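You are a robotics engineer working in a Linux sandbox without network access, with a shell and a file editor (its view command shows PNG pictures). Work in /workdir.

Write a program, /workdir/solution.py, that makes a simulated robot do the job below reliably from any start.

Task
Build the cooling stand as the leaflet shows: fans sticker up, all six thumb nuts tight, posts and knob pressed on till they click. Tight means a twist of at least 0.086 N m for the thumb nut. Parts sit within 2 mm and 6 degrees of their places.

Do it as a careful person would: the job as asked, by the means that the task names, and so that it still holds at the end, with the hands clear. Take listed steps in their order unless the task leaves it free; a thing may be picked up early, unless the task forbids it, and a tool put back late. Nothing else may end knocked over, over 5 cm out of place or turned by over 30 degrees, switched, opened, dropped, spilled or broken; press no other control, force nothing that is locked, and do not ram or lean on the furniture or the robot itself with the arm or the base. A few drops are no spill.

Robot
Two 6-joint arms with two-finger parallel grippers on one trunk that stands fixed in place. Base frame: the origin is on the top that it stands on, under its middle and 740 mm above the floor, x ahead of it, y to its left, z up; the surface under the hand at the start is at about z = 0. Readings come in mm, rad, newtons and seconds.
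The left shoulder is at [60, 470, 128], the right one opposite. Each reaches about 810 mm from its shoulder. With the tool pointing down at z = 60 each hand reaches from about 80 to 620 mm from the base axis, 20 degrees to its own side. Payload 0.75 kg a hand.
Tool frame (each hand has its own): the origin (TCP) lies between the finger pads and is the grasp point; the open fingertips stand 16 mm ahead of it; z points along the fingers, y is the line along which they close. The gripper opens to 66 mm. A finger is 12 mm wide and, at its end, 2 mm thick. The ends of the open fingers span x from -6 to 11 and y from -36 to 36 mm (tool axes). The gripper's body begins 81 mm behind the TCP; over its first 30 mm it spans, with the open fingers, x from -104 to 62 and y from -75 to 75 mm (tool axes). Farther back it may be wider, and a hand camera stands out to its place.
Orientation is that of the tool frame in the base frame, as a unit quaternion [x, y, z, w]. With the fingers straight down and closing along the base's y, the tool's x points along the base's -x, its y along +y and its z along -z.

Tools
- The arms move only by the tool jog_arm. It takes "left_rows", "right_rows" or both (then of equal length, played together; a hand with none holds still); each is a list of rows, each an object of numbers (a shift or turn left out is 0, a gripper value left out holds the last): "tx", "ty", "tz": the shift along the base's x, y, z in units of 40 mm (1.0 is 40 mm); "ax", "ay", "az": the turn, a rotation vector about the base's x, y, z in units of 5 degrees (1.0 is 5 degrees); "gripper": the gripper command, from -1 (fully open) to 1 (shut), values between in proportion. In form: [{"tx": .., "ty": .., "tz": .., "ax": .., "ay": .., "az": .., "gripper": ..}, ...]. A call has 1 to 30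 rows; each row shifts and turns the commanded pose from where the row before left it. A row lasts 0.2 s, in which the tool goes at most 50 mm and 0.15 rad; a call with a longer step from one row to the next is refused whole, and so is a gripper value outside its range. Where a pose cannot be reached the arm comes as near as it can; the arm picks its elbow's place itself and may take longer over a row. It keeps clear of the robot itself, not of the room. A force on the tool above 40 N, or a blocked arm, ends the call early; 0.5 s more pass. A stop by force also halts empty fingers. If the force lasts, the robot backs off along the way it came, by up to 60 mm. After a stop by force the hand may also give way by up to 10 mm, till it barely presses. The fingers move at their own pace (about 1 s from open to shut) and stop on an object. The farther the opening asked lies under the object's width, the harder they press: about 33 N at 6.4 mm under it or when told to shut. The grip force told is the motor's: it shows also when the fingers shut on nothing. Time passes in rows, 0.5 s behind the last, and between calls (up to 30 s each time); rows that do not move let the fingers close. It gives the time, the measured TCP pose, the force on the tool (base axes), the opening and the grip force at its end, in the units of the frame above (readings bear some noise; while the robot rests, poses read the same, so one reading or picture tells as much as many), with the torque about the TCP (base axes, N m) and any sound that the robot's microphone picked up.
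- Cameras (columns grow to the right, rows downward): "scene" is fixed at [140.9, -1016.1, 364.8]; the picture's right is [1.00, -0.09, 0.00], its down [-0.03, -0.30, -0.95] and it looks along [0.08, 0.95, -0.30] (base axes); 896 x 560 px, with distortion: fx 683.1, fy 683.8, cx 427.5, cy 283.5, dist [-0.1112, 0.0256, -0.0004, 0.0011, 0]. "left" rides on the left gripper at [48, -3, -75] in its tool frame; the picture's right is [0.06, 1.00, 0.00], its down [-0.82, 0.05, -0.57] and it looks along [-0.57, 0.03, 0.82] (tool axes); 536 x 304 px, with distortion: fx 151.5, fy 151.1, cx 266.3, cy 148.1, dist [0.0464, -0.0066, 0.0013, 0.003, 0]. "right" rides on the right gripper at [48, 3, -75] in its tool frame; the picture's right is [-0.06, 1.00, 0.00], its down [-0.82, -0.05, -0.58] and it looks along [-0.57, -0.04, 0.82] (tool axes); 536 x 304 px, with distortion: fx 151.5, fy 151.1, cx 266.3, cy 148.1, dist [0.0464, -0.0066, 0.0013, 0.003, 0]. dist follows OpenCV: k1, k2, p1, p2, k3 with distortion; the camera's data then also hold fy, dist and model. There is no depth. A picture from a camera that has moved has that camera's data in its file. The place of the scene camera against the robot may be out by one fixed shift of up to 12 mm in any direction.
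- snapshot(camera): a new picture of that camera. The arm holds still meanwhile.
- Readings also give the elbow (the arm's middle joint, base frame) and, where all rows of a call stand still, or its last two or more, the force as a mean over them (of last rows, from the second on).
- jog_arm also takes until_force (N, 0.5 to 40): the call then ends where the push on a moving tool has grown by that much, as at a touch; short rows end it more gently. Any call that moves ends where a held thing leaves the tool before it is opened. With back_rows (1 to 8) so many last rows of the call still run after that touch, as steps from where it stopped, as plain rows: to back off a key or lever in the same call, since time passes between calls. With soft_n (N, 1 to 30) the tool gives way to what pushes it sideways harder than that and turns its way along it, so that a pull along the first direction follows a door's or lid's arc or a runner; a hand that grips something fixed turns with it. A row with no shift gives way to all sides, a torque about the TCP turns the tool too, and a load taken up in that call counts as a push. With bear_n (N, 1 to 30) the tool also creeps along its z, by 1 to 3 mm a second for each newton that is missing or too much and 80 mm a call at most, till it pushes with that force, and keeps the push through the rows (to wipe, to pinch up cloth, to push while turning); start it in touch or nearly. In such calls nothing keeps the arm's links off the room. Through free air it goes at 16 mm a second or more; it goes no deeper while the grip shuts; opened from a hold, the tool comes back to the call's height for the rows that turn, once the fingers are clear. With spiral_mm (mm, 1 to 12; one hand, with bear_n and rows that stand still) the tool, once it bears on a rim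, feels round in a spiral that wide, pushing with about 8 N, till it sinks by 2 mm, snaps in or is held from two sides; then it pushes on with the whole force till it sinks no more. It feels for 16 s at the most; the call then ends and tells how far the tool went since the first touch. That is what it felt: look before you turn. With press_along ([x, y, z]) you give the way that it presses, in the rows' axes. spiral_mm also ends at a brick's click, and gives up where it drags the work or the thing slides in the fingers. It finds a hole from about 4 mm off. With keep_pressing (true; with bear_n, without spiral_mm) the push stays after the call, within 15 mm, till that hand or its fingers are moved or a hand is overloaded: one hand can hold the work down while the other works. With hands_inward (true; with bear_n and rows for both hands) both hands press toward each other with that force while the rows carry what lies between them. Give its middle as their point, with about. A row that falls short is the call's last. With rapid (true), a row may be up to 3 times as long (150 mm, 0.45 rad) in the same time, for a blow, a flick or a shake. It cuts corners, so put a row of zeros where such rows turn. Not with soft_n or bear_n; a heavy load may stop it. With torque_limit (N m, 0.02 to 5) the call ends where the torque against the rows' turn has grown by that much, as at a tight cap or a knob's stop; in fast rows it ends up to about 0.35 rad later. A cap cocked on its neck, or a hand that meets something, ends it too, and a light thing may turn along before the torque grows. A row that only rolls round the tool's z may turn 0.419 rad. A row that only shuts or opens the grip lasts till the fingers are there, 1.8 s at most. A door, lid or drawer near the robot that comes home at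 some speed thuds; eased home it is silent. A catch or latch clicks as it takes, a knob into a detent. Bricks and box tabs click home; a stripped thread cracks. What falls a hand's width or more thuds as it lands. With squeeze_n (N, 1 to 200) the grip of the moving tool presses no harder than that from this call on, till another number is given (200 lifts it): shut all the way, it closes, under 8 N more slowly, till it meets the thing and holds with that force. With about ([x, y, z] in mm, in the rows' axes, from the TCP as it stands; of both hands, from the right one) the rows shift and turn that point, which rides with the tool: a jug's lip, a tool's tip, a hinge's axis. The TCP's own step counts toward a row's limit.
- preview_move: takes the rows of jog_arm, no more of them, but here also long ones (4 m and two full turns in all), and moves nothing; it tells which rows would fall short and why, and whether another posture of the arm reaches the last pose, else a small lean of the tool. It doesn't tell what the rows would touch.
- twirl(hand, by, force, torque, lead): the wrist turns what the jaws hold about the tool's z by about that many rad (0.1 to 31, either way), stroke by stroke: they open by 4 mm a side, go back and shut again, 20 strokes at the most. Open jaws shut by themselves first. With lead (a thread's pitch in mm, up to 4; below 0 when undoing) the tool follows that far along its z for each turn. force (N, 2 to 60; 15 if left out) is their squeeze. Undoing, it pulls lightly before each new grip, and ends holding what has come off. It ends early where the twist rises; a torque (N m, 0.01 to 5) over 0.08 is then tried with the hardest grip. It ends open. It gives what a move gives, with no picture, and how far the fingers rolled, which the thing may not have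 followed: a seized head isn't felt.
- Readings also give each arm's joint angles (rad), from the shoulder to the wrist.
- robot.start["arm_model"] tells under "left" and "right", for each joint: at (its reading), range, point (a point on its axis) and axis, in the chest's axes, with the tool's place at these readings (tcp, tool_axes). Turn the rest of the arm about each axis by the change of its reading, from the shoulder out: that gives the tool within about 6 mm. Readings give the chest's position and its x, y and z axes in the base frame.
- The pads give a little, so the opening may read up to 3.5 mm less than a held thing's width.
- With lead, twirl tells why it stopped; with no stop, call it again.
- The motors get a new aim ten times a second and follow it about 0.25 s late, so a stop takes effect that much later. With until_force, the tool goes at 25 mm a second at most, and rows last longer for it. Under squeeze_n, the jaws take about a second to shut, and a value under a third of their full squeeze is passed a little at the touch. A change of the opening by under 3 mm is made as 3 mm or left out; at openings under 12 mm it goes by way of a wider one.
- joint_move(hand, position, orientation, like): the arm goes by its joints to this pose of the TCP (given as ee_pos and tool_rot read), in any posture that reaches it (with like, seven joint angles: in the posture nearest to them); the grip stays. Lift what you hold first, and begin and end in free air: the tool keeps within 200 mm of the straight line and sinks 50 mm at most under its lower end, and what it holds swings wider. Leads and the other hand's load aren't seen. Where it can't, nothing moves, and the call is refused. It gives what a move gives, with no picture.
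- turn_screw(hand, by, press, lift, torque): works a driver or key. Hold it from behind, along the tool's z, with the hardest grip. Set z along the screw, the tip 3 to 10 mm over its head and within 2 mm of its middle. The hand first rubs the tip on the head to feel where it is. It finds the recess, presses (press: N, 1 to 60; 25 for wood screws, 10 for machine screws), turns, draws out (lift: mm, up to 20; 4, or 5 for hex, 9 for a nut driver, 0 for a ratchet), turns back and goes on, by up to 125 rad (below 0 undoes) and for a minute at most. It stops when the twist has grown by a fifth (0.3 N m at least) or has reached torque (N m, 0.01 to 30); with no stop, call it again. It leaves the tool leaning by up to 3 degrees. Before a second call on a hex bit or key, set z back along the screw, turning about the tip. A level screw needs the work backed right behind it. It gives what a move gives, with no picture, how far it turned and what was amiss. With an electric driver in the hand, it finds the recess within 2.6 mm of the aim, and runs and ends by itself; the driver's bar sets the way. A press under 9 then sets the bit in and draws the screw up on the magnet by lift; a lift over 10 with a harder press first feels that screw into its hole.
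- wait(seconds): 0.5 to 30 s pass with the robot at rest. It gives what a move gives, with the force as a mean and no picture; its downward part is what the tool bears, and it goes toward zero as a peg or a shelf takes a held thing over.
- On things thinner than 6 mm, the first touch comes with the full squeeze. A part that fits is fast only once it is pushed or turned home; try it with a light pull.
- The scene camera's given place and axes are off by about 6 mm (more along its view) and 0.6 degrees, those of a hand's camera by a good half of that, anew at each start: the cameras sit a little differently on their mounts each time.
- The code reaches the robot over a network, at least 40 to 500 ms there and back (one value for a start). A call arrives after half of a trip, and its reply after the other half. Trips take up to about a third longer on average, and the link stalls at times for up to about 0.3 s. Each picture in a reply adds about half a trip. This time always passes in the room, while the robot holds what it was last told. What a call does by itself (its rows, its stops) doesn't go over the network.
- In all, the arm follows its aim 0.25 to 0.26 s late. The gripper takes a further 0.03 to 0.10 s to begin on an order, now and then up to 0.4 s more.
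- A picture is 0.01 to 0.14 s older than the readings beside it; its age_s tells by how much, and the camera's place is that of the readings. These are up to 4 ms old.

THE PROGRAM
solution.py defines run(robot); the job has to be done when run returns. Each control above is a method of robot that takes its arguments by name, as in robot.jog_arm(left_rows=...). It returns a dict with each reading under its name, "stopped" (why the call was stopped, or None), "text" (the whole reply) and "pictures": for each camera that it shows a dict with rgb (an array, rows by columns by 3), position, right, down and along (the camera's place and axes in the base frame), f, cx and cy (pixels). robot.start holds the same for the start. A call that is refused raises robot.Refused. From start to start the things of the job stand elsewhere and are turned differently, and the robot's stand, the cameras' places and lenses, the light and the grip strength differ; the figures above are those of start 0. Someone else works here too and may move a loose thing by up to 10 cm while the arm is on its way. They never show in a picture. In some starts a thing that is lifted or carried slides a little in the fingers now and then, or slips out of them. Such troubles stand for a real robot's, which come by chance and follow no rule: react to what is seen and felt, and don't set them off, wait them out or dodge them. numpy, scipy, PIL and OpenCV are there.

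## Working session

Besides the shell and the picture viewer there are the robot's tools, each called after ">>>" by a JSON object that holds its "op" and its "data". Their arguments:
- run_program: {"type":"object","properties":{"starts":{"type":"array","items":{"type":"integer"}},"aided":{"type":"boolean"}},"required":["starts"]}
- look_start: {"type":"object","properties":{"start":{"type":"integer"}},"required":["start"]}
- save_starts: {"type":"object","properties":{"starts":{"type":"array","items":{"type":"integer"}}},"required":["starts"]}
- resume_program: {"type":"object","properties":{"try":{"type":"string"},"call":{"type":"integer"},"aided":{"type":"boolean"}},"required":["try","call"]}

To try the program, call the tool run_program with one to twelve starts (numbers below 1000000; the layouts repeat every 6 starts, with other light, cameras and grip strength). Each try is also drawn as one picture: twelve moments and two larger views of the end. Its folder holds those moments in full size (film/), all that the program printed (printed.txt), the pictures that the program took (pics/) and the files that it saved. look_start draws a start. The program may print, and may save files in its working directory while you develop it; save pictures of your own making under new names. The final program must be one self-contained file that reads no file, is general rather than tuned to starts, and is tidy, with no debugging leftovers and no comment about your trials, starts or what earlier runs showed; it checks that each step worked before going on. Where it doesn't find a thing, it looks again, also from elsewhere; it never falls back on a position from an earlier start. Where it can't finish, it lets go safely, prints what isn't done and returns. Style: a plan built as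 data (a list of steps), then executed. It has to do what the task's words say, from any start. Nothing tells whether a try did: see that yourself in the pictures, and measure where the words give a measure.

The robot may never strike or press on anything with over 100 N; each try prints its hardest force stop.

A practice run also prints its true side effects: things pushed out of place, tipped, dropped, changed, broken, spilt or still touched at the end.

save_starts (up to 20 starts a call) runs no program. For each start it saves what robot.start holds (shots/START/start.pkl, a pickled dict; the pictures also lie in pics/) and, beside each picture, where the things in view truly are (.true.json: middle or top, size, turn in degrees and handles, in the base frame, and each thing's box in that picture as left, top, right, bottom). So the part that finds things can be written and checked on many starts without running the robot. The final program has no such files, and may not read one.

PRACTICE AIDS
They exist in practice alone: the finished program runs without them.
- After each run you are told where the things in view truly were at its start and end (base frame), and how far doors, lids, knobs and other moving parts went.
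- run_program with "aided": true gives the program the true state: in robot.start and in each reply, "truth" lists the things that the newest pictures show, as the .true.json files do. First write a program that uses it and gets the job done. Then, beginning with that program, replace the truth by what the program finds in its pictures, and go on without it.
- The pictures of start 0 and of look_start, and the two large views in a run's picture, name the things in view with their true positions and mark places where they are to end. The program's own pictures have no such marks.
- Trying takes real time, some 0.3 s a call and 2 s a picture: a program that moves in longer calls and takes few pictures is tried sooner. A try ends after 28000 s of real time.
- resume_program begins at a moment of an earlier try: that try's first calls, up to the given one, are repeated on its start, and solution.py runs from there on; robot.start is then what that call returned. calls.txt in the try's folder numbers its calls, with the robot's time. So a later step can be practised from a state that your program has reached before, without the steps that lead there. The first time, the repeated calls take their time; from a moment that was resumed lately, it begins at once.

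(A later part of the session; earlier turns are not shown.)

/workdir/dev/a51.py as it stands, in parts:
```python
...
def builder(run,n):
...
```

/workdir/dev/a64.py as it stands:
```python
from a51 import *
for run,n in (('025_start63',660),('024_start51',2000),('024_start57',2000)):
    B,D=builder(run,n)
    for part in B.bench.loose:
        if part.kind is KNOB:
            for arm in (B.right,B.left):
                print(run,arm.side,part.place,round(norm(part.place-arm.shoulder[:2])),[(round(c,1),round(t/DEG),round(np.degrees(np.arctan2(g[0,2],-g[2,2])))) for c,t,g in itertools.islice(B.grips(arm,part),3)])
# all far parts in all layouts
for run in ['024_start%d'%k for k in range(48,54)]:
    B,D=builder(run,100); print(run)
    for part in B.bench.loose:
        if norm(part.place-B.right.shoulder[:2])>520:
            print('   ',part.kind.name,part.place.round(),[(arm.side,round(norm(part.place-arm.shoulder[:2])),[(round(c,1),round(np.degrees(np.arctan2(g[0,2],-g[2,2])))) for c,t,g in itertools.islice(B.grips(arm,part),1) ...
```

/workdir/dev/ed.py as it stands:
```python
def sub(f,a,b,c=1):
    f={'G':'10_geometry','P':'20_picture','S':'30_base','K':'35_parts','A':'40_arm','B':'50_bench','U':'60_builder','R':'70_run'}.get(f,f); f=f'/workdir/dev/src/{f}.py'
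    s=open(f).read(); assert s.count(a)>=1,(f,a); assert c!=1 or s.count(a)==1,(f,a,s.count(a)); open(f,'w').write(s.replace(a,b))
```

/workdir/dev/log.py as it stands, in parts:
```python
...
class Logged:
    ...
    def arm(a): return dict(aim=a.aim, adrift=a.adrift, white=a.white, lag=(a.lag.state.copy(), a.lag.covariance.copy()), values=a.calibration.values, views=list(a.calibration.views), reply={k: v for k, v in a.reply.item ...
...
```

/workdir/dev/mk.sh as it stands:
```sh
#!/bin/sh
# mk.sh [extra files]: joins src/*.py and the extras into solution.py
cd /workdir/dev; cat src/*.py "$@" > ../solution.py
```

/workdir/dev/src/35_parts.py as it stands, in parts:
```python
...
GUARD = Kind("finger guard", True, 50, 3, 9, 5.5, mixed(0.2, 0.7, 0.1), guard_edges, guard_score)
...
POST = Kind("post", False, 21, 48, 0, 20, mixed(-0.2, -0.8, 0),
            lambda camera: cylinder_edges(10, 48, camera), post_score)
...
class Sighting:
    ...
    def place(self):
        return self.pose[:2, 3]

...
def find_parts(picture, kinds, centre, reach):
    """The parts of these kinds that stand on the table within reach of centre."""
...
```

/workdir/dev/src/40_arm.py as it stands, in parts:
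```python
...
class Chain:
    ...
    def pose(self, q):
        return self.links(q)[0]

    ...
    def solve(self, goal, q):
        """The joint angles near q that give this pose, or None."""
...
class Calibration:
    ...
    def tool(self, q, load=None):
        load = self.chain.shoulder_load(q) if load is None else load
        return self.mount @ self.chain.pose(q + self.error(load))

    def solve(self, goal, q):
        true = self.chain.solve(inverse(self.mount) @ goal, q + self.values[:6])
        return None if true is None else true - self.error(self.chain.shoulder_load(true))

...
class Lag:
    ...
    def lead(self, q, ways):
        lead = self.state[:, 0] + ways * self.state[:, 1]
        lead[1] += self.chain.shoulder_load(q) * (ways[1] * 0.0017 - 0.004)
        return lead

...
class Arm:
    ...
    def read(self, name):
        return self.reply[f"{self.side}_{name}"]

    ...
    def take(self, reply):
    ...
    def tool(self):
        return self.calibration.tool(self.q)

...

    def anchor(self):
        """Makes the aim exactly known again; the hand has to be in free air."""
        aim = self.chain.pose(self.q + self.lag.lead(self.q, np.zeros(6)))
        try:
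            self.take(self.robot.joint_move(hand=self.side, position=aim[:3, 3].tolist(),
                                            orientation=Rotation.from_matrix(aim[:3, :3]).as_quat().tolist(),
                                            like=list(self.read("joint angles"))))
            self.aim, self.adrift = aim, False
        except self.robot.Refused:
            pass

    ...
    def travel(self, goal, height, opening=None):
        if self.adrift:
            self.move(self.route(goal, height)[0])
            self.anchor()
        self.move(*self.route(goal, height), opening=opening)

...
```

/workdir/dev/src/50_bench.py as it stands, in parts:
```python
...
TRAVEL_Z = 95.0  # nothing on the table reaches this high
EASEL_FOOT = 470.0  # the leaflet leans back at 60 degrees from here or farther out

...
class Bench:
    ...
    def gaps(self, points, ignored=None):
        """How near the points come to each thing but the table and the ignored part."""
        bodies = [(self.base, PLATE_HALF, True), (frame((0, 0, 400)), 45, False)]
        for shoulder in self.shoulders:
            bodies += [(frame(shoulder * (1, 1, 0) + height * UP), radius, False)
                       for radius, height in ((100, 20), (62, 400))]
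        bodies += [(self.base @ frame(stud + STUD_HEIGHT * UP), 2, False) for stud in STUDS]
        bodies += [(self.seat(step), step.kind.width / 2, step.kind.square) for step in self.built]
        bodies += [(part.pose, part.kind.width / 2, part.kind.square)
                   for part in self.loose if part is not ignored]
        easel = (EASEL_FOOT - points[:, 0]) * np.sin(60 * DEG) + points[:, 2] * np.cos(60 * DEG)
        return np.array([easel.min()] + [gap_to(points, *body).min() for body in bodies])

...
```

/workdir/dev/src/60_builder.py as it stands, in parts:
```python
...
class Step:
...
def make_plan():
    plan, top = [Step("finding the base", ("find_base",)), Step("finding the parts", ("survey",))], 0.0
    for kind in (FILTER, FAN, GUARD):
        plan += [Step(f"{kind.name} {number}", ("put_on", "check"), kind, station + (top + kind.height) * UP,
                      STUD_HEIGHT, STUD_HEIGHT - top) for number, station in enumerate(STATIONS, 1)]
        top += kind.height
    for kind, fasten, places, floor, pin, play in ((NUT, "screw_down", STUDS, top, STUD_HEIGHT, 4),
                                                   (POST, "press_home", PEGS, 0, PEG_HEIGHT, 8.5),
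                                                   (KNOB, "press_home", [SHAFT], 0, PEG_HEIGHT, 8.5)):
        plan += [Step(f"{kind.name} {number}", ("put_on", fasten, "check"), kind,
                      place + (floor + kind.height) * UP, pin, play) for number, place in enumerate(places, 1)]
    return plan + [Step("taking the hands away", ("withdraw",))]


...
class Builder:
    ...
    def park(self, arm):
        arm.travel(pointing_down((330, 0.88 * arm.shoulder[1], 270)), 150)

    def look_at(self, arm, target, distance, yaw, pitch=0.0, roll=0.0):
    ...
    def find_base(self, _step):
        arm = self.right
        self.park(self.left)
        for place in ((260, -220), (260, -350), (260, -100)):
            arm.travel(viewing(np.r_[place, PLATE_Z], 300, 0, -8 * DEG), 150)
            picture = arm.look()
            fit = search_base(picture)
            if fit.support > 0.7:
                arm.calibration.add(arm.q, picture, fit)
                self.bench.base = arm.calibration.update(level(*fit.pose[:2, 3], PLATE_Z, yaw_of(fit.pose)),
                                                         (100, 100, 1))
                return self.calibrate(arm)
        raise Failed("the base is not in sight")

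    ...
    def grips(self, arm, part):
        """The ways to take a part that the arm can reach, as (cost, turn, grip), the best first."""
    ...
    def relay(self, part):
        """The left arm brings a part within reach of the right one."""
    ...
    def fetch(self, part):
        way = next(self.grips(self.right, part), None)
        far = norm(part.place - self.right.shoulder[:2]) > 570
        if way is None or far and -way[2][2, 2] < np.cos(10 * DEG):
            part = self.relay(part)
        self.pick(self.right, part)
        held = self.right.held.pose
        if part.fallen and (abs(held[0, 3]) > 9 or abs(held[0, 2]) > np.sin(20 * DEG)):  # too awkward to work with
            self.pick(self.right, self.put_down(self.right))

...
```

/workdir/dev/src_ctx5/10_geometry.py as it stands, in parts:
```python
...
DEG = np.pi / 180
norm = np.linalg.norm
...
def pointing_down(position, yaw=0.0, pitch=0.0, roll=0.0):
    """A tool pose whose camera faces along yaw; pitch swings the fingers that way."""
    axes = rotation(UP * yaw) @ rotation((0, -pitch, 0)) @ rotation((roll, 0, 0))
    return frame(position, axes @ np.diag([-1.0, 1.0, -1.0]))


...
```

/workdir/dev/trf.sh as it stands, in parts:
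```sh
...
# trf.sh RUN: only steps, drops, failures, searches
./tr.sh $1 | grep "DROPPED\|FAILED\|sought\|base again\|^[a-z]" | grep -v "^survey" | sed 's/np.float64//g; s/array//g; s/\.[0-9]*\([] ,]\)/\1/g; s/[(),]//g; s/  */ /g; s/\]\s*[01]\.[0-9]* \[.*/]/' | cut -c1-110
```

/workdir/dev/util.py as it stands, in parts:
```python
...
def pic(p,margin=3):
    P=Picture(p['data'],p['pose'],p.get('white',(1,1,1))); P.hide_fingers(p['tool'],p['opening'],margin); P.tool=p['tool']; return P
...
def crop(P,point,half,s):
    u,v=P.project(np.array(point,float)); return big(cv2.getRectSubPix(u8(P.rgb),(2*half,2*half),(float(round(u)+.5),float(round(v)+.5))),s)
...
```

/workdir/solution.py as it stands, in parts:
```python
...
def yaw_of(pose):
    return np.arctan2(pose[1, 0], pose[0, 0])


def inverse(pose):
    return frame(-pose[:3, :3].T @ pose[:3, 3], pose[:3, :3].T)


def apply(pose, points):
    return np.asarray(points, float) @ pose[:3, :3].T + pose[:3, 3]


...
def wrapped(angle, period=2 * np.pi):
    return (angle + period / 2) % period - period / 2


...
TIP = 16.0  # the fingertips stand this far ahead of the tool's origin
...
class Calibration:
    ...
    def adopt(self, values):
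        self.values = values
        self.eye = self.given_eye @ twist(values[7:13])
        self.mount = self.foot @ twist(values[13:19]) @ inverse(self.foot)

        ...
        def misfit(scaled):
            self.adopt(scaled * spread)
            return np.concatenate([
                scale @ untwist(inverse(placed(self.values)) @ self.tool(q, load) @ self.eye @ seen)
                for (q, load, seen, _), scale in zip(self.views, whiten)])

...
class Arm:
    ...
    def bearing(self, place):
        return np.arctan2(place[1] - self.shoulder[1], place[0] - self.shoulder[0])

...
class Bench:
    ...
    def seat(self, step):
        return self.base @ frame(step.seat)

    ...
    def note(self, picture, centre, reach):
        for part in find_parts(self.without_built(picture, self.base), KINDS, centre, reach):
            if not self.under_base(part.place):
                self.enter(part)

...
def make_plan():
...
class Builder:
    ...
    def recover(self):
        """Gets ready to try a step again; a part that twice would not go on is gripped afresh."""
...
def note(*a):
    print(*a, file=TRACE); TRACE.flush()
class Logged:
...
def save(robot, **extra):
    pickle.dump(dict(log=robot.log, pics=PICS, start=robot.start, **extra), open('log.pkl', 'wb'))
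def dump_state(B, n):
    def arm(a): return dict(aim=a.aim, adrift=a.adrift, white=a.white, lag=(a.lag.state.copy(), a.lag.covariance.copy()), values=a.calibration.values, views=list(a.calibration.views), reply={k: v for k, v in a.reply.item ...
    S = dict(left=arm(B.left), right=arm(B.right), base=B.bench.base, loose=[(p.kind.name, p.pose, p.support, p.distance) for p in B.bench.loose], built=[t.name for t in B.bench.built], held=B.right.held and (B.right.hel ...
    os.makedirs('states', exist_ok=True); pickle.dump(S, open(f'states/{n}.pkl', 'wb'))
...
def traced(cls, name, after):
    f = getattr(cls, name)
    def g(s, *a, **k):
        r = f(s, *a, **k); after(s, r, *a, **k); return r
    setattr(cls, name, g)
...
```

View /workdir/v/a.png

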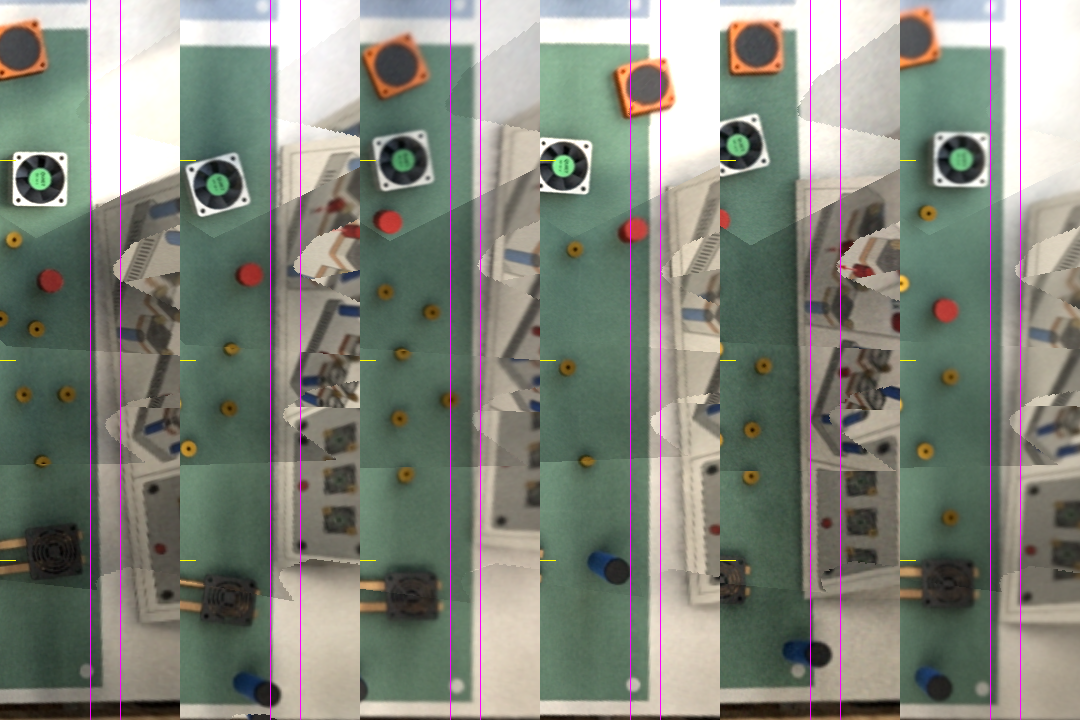

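```bash
cd /workdir/dev; cp -r src src_ctx6; python3 - <<'E'
from ed import sub
sub('A','''    def anchor(self):
        """Makes the aim exactly known again; the hand has to be in free air."""
        aim = self.chain.pose(self.q + self.lag.lead(self.q, np.zeros(6)))
        try:
            self.take(self.robot.joint_move(hand=self.side, position=aim[:3, 3].tolist(),
                                            orientation=Rotation.from_matrix(aim[:3, :3]).as_quat().tolist(),
                                            like=list(self.read("joint angles"))))
''','''    def anchor(self, q):
        """Goes by the joints to q, which makes the aim exactly known; the hand has to be in free air."""
        aim = self.chain.pose(q + self.lag.lead(q, np.zeros(6)))
        try:
            self.take(self.robot.joint_move(hand=self.side, position=aim[:3, 3].tolist(),
                                            orientation=Rotation.from_matrix(aim[:3, :3]).as_quat().tolist(),
                                            like=np.insert(q, 2, 0).tolist()))
''')
sub('A','            self.anchor()\n','            self.anchor(self.q)\n')
sub('U','''        arm.travel(pointing_down((330, 0.88 * arm.shoulder[1], 270)), 150)
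''','''        rest = pointing_down((330, 0.88 * arm.shoulder[1], 270))
        if arm.q[2] < 0.7 and arm.tool[2, 3] > 170:  # on a straight line a stretched elbow may bend the wrong way
            arm.anchor(arm.solve(rest))
        arm.travel(rest, 150)
''')
sub('U','''        arm = self.right
        self.park(self.left)
        for place in''','''        arm = self.right
        for place in''')
sub('U','''    plan, top = [Step("finding the base", ("find_base",)), Step("finding the parts", ("survey",))], 0.0
''','''    plan = [Step("parking the arms", ("withdraw",)), Step("finding the base", ("find_base",)),
            Step("finding the parts", ("survey",))]
    top = 0.0
''')
sub('U','''        way = next(self.grips(self.right, part), None)
        far = norm(part.place - self.right.shoulder[:2]) > 570
        if way is None or far and -way[2][2, 2] < np.cos(10 * DEG):
            part = self.relay(part)
''','''        """The right arm takes a part; one at the end of its reach by way of the left, if that does it better."""
        right, left = (next(self.grips(arm, part), [np.inf])[0] for arm in (self.right, self.left))
        if left + 3 < right and (right == np.inf or norm(part.place - self.right.shoulder[:2]) > 570):
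            part = self.relay(part)
''')
sub('B','''EASEL_FOOT = 470.0  # the leaflet leans back at 60 degrees from here or farther out''','''EASEL_FOOT = 462.0  # the leaflet leans back at 60 degrees from here or farther out, clear of the parts''')
sub('B','''        easel = (EASEL_FOOT - points[:, 0]) * np.sin(60 * DEG) + points[:, 2] * np.cos(60 * DEG)
''','''        laid_out = ignored.place[0] + ignored.kind.width / 2 + 20 if ignored and not ignored.fallen else 0
        easel = (max(EASEL_FOOT, laid_out) - points[:, 0]) * np.sin(60 * DEG) + points[:, 2] * np.cos(60 * DEG)
''')
E
python3 a64.py | sed 's/np.float64//g'
```

```text
025_start63 right [468.24 -71.4 ] 570 [((3.4), 44, 8), ((4.6), 59, 8), ((4.8), 179, -8)]
025_start63 left [468.24 -71.4 ] 678 []
024_start51 right [466.82 -71.29] 569 [((3.8), 44, 8), ((4.8), 179, -8), ((4.9), 389, 15)]
024_start51 left [466.82 -71.29] 677 []
024_start57 right [467.52 -71.32] 570 [((3.7), 44, 8), ((4.8), 179, -8), ((4.9), 59, 8)]
024_start57 left [467.52 -71.32] 678 []
024_start48
    finger guard [439.  93.] [('right', 678, []), ('left', 534, [((5.1), 8)])]
    dust filter [188.  68.] [('right', 553, [((2.0), 0)]), ('left', 422, [((0.2), 0)])]
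    fan [271.  13.] [('right', 527, [((0.5), 0)]), ('left', 504, [((0.4), 0)])]
    dust filter [298. 117.] [('right', 633, [((19.1), -30)]), ('left', 426, [((0.3), 0)])]
    dust filter [395. 108.] [('right', 668, []), ('left', 494, [((9.5), 0)])]
    fan [413. -19.] [('right', 572, [((3.2), 8)]), ('left', 603, [((11.4), -22)])]
024_start49
    knob [ 446. -115.] [('right', 524, [((2.1), 0)]), ('left', 701, [])]
    thumb nut [308.  -4.] [('right', 528, [((0.5), 0)]), ('left', 535, [((1.1), 0)])]
    dust filter [210. 105.] [('right', 595, [((5.4), 15)]), ('left', 394, [((0.2), 0)])]
    dust filter [306. 111.] [('right', 631, [((25.2), 22)]), ('left', 435, [((0.6), 0)])]
    fan [411. -24.] [('right', 567, [((3.1), 8)]), ('left', 606, [((7.1), 22)])]
024_start50
    knob [404. -59.] [('right', 536, [((0.6), 0)]), ('left', 631, [((8.4), 22)])]
    fan [294.  -5.] [('right', 521, [((0.2), 0)]), ('left', 530, [((0.8), 0)])]
    dust filter [240. 117.] [('right', 614, [((30.8), 15)]), ('left', 396, [((0.8), 0)])]
    dust filter [321.  90.] [('right', 618, [((36.2), 22)]), ('left', 461, [((1.3), 0)])]
    dust filter [413.  93.] [('right', 664, []), ('left', 517, [((5.6), 0)])]
    fan [417.  -2.] [('right', 589, [((10.4), 15)]), ('left', 591, [((13.9), 15)])]
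024_start51
    dust filter [483.  71.] [('right', 687, []), ('left', 581, [((6.7), 15)])]
    knob [469. -72.] [('right', 570, [((3.7), 8)]), ('left', 679, [])]
    dust filter [214. 117.] [('right', 607, [((7.5), 15)]), ('left', 385, [((1.2), 0)])]
    fan [285.   4.] [('right', 524, [((0.4), 0)]), ('left', 517, [((2.6), 0)])]
    fan [397.  -7.] [('right', 573, [((3.0), 8)]), ('left', 584, [((5.5), 15)])]
024_start52
    dust filter [130.  87.] [('right', 561, [((7.0), 8)]), ('left', 390, [((0.2), 0)])]
    fan [260.  12.] [('right', 522, [((1.4), 0)]), ('left', 500, [((1.0), 0)])]
    dust filter [276. 103.] [('right', 612, [((32.5), -22)]), ('left', 426, [((1.5), 0)])]
    dust filter [414. 111.] [('right', 680, []), ('left', 504, [((2.5), 0)])]
    fan [393.  13.] [('right', 586, [((5.3), 15)]), ('left', 566, [((2.9), 8)])]
024_start53
    thumb nut [404. -53.] [('right', 541, [((0.3), 0)]), ('left', 625, [((11.0), 22)])]
    fan [318. -13.] [('right', 525, [((0.6), 0)]), ('left', 547, [((1.1), 0)])]
    dust filter [231. 121.] [('right', 616, [((37.9), 22)]), ('left', 388, [((1.3), 0)])]
    dust filter [301.  94.] [('right', 614, [((27.6), -15)]), ('left', 446, [((1.1), 0)])]
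    dust filter [388. 119.] [('right', 674, []), ('left', 480, [((0.6), 0)])]
    fan [434.  -1.] [('right', 600, [((14.1), -22)]), ('left', 601, [((20.7), 22)])]
```

```bash
cd /workdir/dev; cat > a66.py <<'E'
from a51 import *
import collections
ims=[]
for run in sorted(glob.glob('/workdir/runs/02[45]_start*')):
    run=run.split('/')[-1]
    try: B,D=builder(run,100)
    except Exception as e: continue
    c=collections.Counter(p.kind.name[-4:] for p in B.bench.loose); print(run,dict(c))
    if run.endswith('48'):
      for p in D['pics']:
        if p['by']=='survey' and p['n']<100:
            P=pic(p)
            for part in find_parts(P,[GUARD],np.array([439,93]),40): print(p['n'],part.place,part.support); ims.append(crop(P,part.pose[:3,3],50,4))
cv2.imwrite('/workdir/v/a.png',np.hstack(ims)[...,::-1])
E
python3 a66.py
```

```text
024_start48 {'post': 3, 'uard': 4, ' nut': 6, 'knob': 1, 'fan': 3, 'lter': 3}
63 [438.53  93.25] 0.3694869594978419
024_start49 {'post': 4, 'uard': 3, ' nut': 6, 'knob': 1, 'fan': 3, 'lter': 3}
024_start50 {'uard': 3, 'post': 5, ' nut': 6, 'knob': 1, 'fan': 3, 'lter': 3}
024_start51 {'post': 3, ' nut': 6, 'uard': 3, 'lter': 3, 'knob': 1, 'fan': 3}
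024_start52 {'post': 3, 'uard': 2, ' nut': 6, 'knob': 1, 'fan': 3, 'lter': 3}
024_start53 {'post': 3, 'uard': 3, ' nut': 6, 'knob': 1, 'fan': 3, 'lter': 3}
024_start54 {'post': 3, 'uard': 3, ' nut': 6, 'knob': 1, 'fan': 3, 'lter': 3}
024_start55 {'post': 4, 'uard': 3, ' nut': 6, 'knob': 1, 'fan': 3, 'lter': 3}
024_start56 {'uard': 4, 'post': 5, ' nut': 6, 'knob': 1, 'fan': 3, 'lter': 3}
024_start57 {'uard': 3, 'post': 3, ' nut': 6, 'lter': 3, 'knob': 1, 'fan': 3}
024_start58 {'post': 4, 'uard': 2, ' nut': 6, 'knob': 1, 'lter': 3, 'fan': 3}
024_start59 {'post': 3, 'uard': 3, ' nut': 6, 'knob': 1, 'fan': 3, 'lter': 3}
025_start60 {'post': 4, 'uard': 3, ' nut': 6, 'knob': 1, 'fan': 3, 'lter': 3}
025_start61 {}
025_start62 {'post': 4, 'uard': 3, ' nut': 6, 'fan': 3, 'lter': 3, 'knob': 1}
025_start63 {'post': 3, ' nut': 6, 'uard': 2, 'lter': 3, 'knob': 1, 'fan': 3}
```

View /workdir/v/a.png

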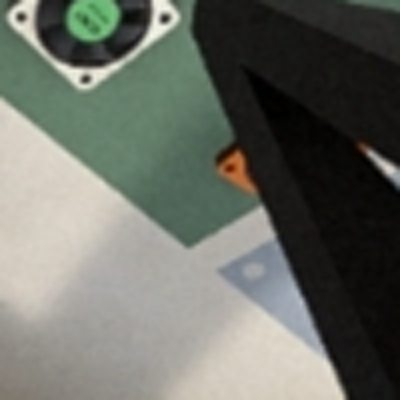

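```bash
cd /workdir/dev; cat > a67.py <<'E'
from a51 import *
ims=[]
for run in ('024_start50','024_start56'):
    B,D=builder(run,100); print([(p.kind.name,p.place.round(),round(p.support,2),round(p.distance)) for p in B.bench.loose if p.kind in (POST,GUARD)])
    for p in D['pics']:
        if p['by']=='survey' and p['n']<100:
            P=pic(p)
            for part in find_parts(P,[POST,GUARD],P.pose[:2,3],260):
                if part.place[1]>-300 or part.support<.7 and part.kind is POST: print(p['n'],part.kind.name,part.place,part.support); ims.append(crop(P,part.pose[:3,3],40,3))
cv2.imwrite('/workdir/v/a.png',np.hstack(ims[:5])[...,::-1])
E
python3 a67.py | sed 's/np.float64//g; s/array//g'
```

```text
[('finger guard', ([ 345., -436.]), (0.71), 272), ('finger guard', ([ 264., -437.]), (0.71), 237), ('post', ([ 308., -523.]), (0.97), 224), ('post', ([ 266., -524.]), (0.95), 206), ('post', ([ 218., -520.]), (0.84), 194), ('finger guard', ([ 428., -435.]), (0.64), 244), ('post', ([ 368., -519.]), (0.88), 195), ('post', ([171., -34.]), (0.6), 296)]
51 post [ 265.76 -523.58] 0.625
54 post [ 308.69 -523.56] 0.6818181818181818
57 post [170.75 -34.12] 0.6022727272727273
[('finger guard', ([ 264., -438.]), (0.66), 238), ('post', ([ 308., -524.]), (1.0), 225), ('post', ([ 266., -525.]), (0.94), 207), ('post', ([ 218., -522.]), (0.83), 195), ('finger guard', ([ 428., -437.]), (0.8), 240), ('post', ([ 368., -520.]), (0.97), 191), ('finger guard', ([ 345., -437.]), (0.63), 252), ('post', ([168., -35.]), (0.64), 298), ('finger guard', ([463.,  77.]), (0.31), 320)]
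51 post [ 266.6 -524.5] 0.6022727272727273
57 post [168.25 -34.67] 0.625
63 finger guard [462.59  77.31] 0.3068434841514222
```

View /workdir/v/a.png

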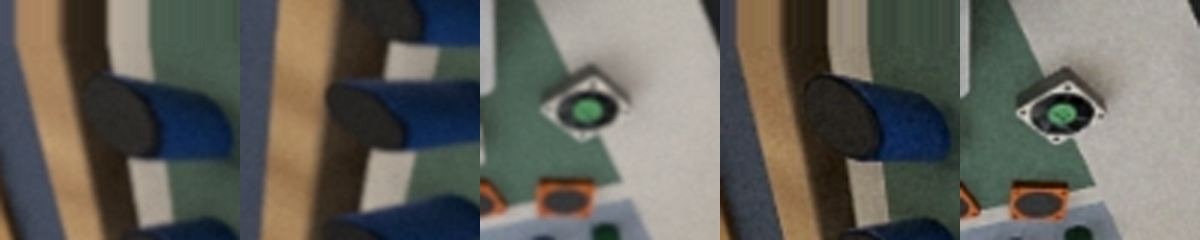

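```bash
cd /workdir/dev; cat > mkf.py <<'E'
"""mkf.py: writes the final solution.py (src without the dev notes)."""
import glob,re,ast
text=''.join(open(f).read() for f in sorted(glob.glob('/workdir/dev/src/*.py')))
lines=text.split('\n'); drop=set()
for node in ast.walk(ast.parse(text)):
    if isinstance(node,ast.Expr) and isinstance(node.value,ast.Call) and getattr(node.value.func,'id','')=='note':
        drop|=set(range(node.lineno-1,node.end_lineno))
out='\n'.join(l for k,l in enumerate(lines) if k not in drop).rstrip()+'\n'
open('/workdir/solution.py','w').write(out); compile(out,'s','exec')
print(len(out.split('\n')),'lines; long:')
for k,l in enumerate(out.split('\n'),1):
    if len(l)>120: print(k,len(l),l.strip()[:70])
# unused or undefined names
import builtins
tree=ast.parse(out); loads={n.id for n in ast.walk(tree) if isinstance(n,ast.Name) and isinstance(n.ctx,ast.Load)}|{n.attr for n in ast.walk(tree) if isinstance(n,ast.Attribute) and isinstance(n.ctx,ast.Load)}|{n.value for n in ast.walk(tree) if isinstance(n,ast.Constant) and isinstance(n.value,str)}
defs={n.name for n in ast.walk(tree) if isinstance(n,(ast.FunctionDef,ast.ClassDef))}|{n.id for n in ast.walk(tree) if isinstance(n,ast.Name) and isinstance(n.ctx,ast.Store)}|{n.attr for n in ast.walk(tree) if isinstance(n,ast.Attribute) and isinstance(n.ctx,ast.Store)}
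args={n.arg for n in ast.walk(tree) if isinstance(n,ast.arg)}|{n.name for n in ast.walk(tree) if isinstance(n,ast.ExceptHandler)}|{(a.asname or a.name) for n in ast.walk(tree) if isinstance(n,(ast.Import,ast.ImportFrom)) for a in n.names}
print('unused',sorted(d for d in defs-loads if not d.startswith('_')))
print('undefined',sorted({n.id for n in ast.walk(tree) if isinstance(n,ast.Name) and isinstance(n.ctx,ast.Load)}-defs-args-set(dir(builtins))))
for f in ast.walk(tree):
    if isinstance(f,ast.FunctionDef):
        st={n.id for n in ast.walk(f) if isinstance(n,ast.Name) and isinstance(n.ctx,ast.Store)}|{a.arg for a in f.args.args}; ld={n.id for n in ast.walk(f) if isinstance(n,ast.Name) and isinstance(n.ctx,ast.Load)}
        u=[x for x in st-ld if not x.startswith('_') and x!='self']
        if u: print('  unused in',f.name,u)
E
cat > e14.py <<'E'
# dev wrapper round the real run(): trace, states and pictures
traced(Builder,'choose_grip',lambda s,r,arm,p: note('  grasp',arm.side,p.kind.name,p.pose[:3,3],'spin',round(wrapped(yaw_of(p.pose@r)+np.pi-arm.bearing(p.place))/DEG),'pitch',round(np.arctan2(r[0,2],-r[2,2])/DEG),'x',round(apply(r,(0,0,TIP))[0])))
traced(Builder,'survey',lambda s,r,*a: note('survey',s.right.robot.n,' '.join(f"{p.kind.name[-4:]}({p.place[0]:.0f},{p.place[1]:.0f})" for p in s.bench.loose)))
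_run,_carry,_print=run,carry_out,print
def print(*a,**k):
    _print(*a,**k)
    if 'file' not in k:
        note('  FAILED' if sys.exc_info()[0] else 'END',BUILDER[0].right.robot.n,*a)
        if sys.exc_info()[0] and sys.exc_info()[0] is not Failed: note(traceback.format_exc())
def carry_out(builder,step):
    if not BUILDER: BUILDER.append(builder)
    robot=builder.right.robot; robot.tag=step.name; note(step.name,robot.n,'t',builder.right.reply['t'])
    ok=_carry(builder,step); dump_state(builder,robot.n); return ok
def run(robot):
    robot=Logged(robot)
    try: _run(robot)
    finally: save(robot)
E
cat > src/70_run.py <<'E'
# ---------------------------------------------------------------------------- carrying out the plan

ATTEMPTS = 10


def carry_out(builder, step):
    """Tries a step till it works, whatever goes wrong in it; tells whether it did."""
    for attempt in range(ATTEMPTS):
        try:
            if attempt:
                builder.recover()
            for action in step.actions:
                getattr(builder, action)(step)
            return True
        except Exception as trouble:
            print(f"{step.name}: {trouble}")
    return False


def run(robot):
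    builder, plan = Builder(robot), make_plan()
    for number, step in enumerate(plan):
        if not carry_out(builder, step):
            carry_out(builder, plan[-1])
            print("Not done:", ", ".join(undone.name for undone in plan[number:] if undone.kind) or step.name)
            return
    print("The cooling stand is built.")


E
python3 mkf.py
```

```text
1636 lines; long:
unused ['run', 'scatter']
undefined []
  unused in screw_down ['start', 'before']
```

```bash
cd /workdir/dev; python3 - <<'E'
from ed import sub
sub('A','''        self.scatter = np.median(np.abs(misfit(scaled)))
''','''        self.adopt(scaled * spread)
''')
sub('U','''            start, before = arm.q[5], apply(inverse(arm.tool), self.bench.seat(step)[:3, 3])
''','''            note('   wound', round(arm.q[5], 2), apply(inverse(arm.tool), self.bench.seat(step)[:3, 3]))
''')
sub('U','''round(arm.q[5] - start, 2), before, apply''','''round(arm.q[5], 2), apply''')
E
python3 mkf.py; ./mk.sh log.py e14.py; python3 -c "import ast;ast.parse(open('/workdir/solution.py').read())"
```

```text
1635 lines; long:
unused ['run']
undefined []
```

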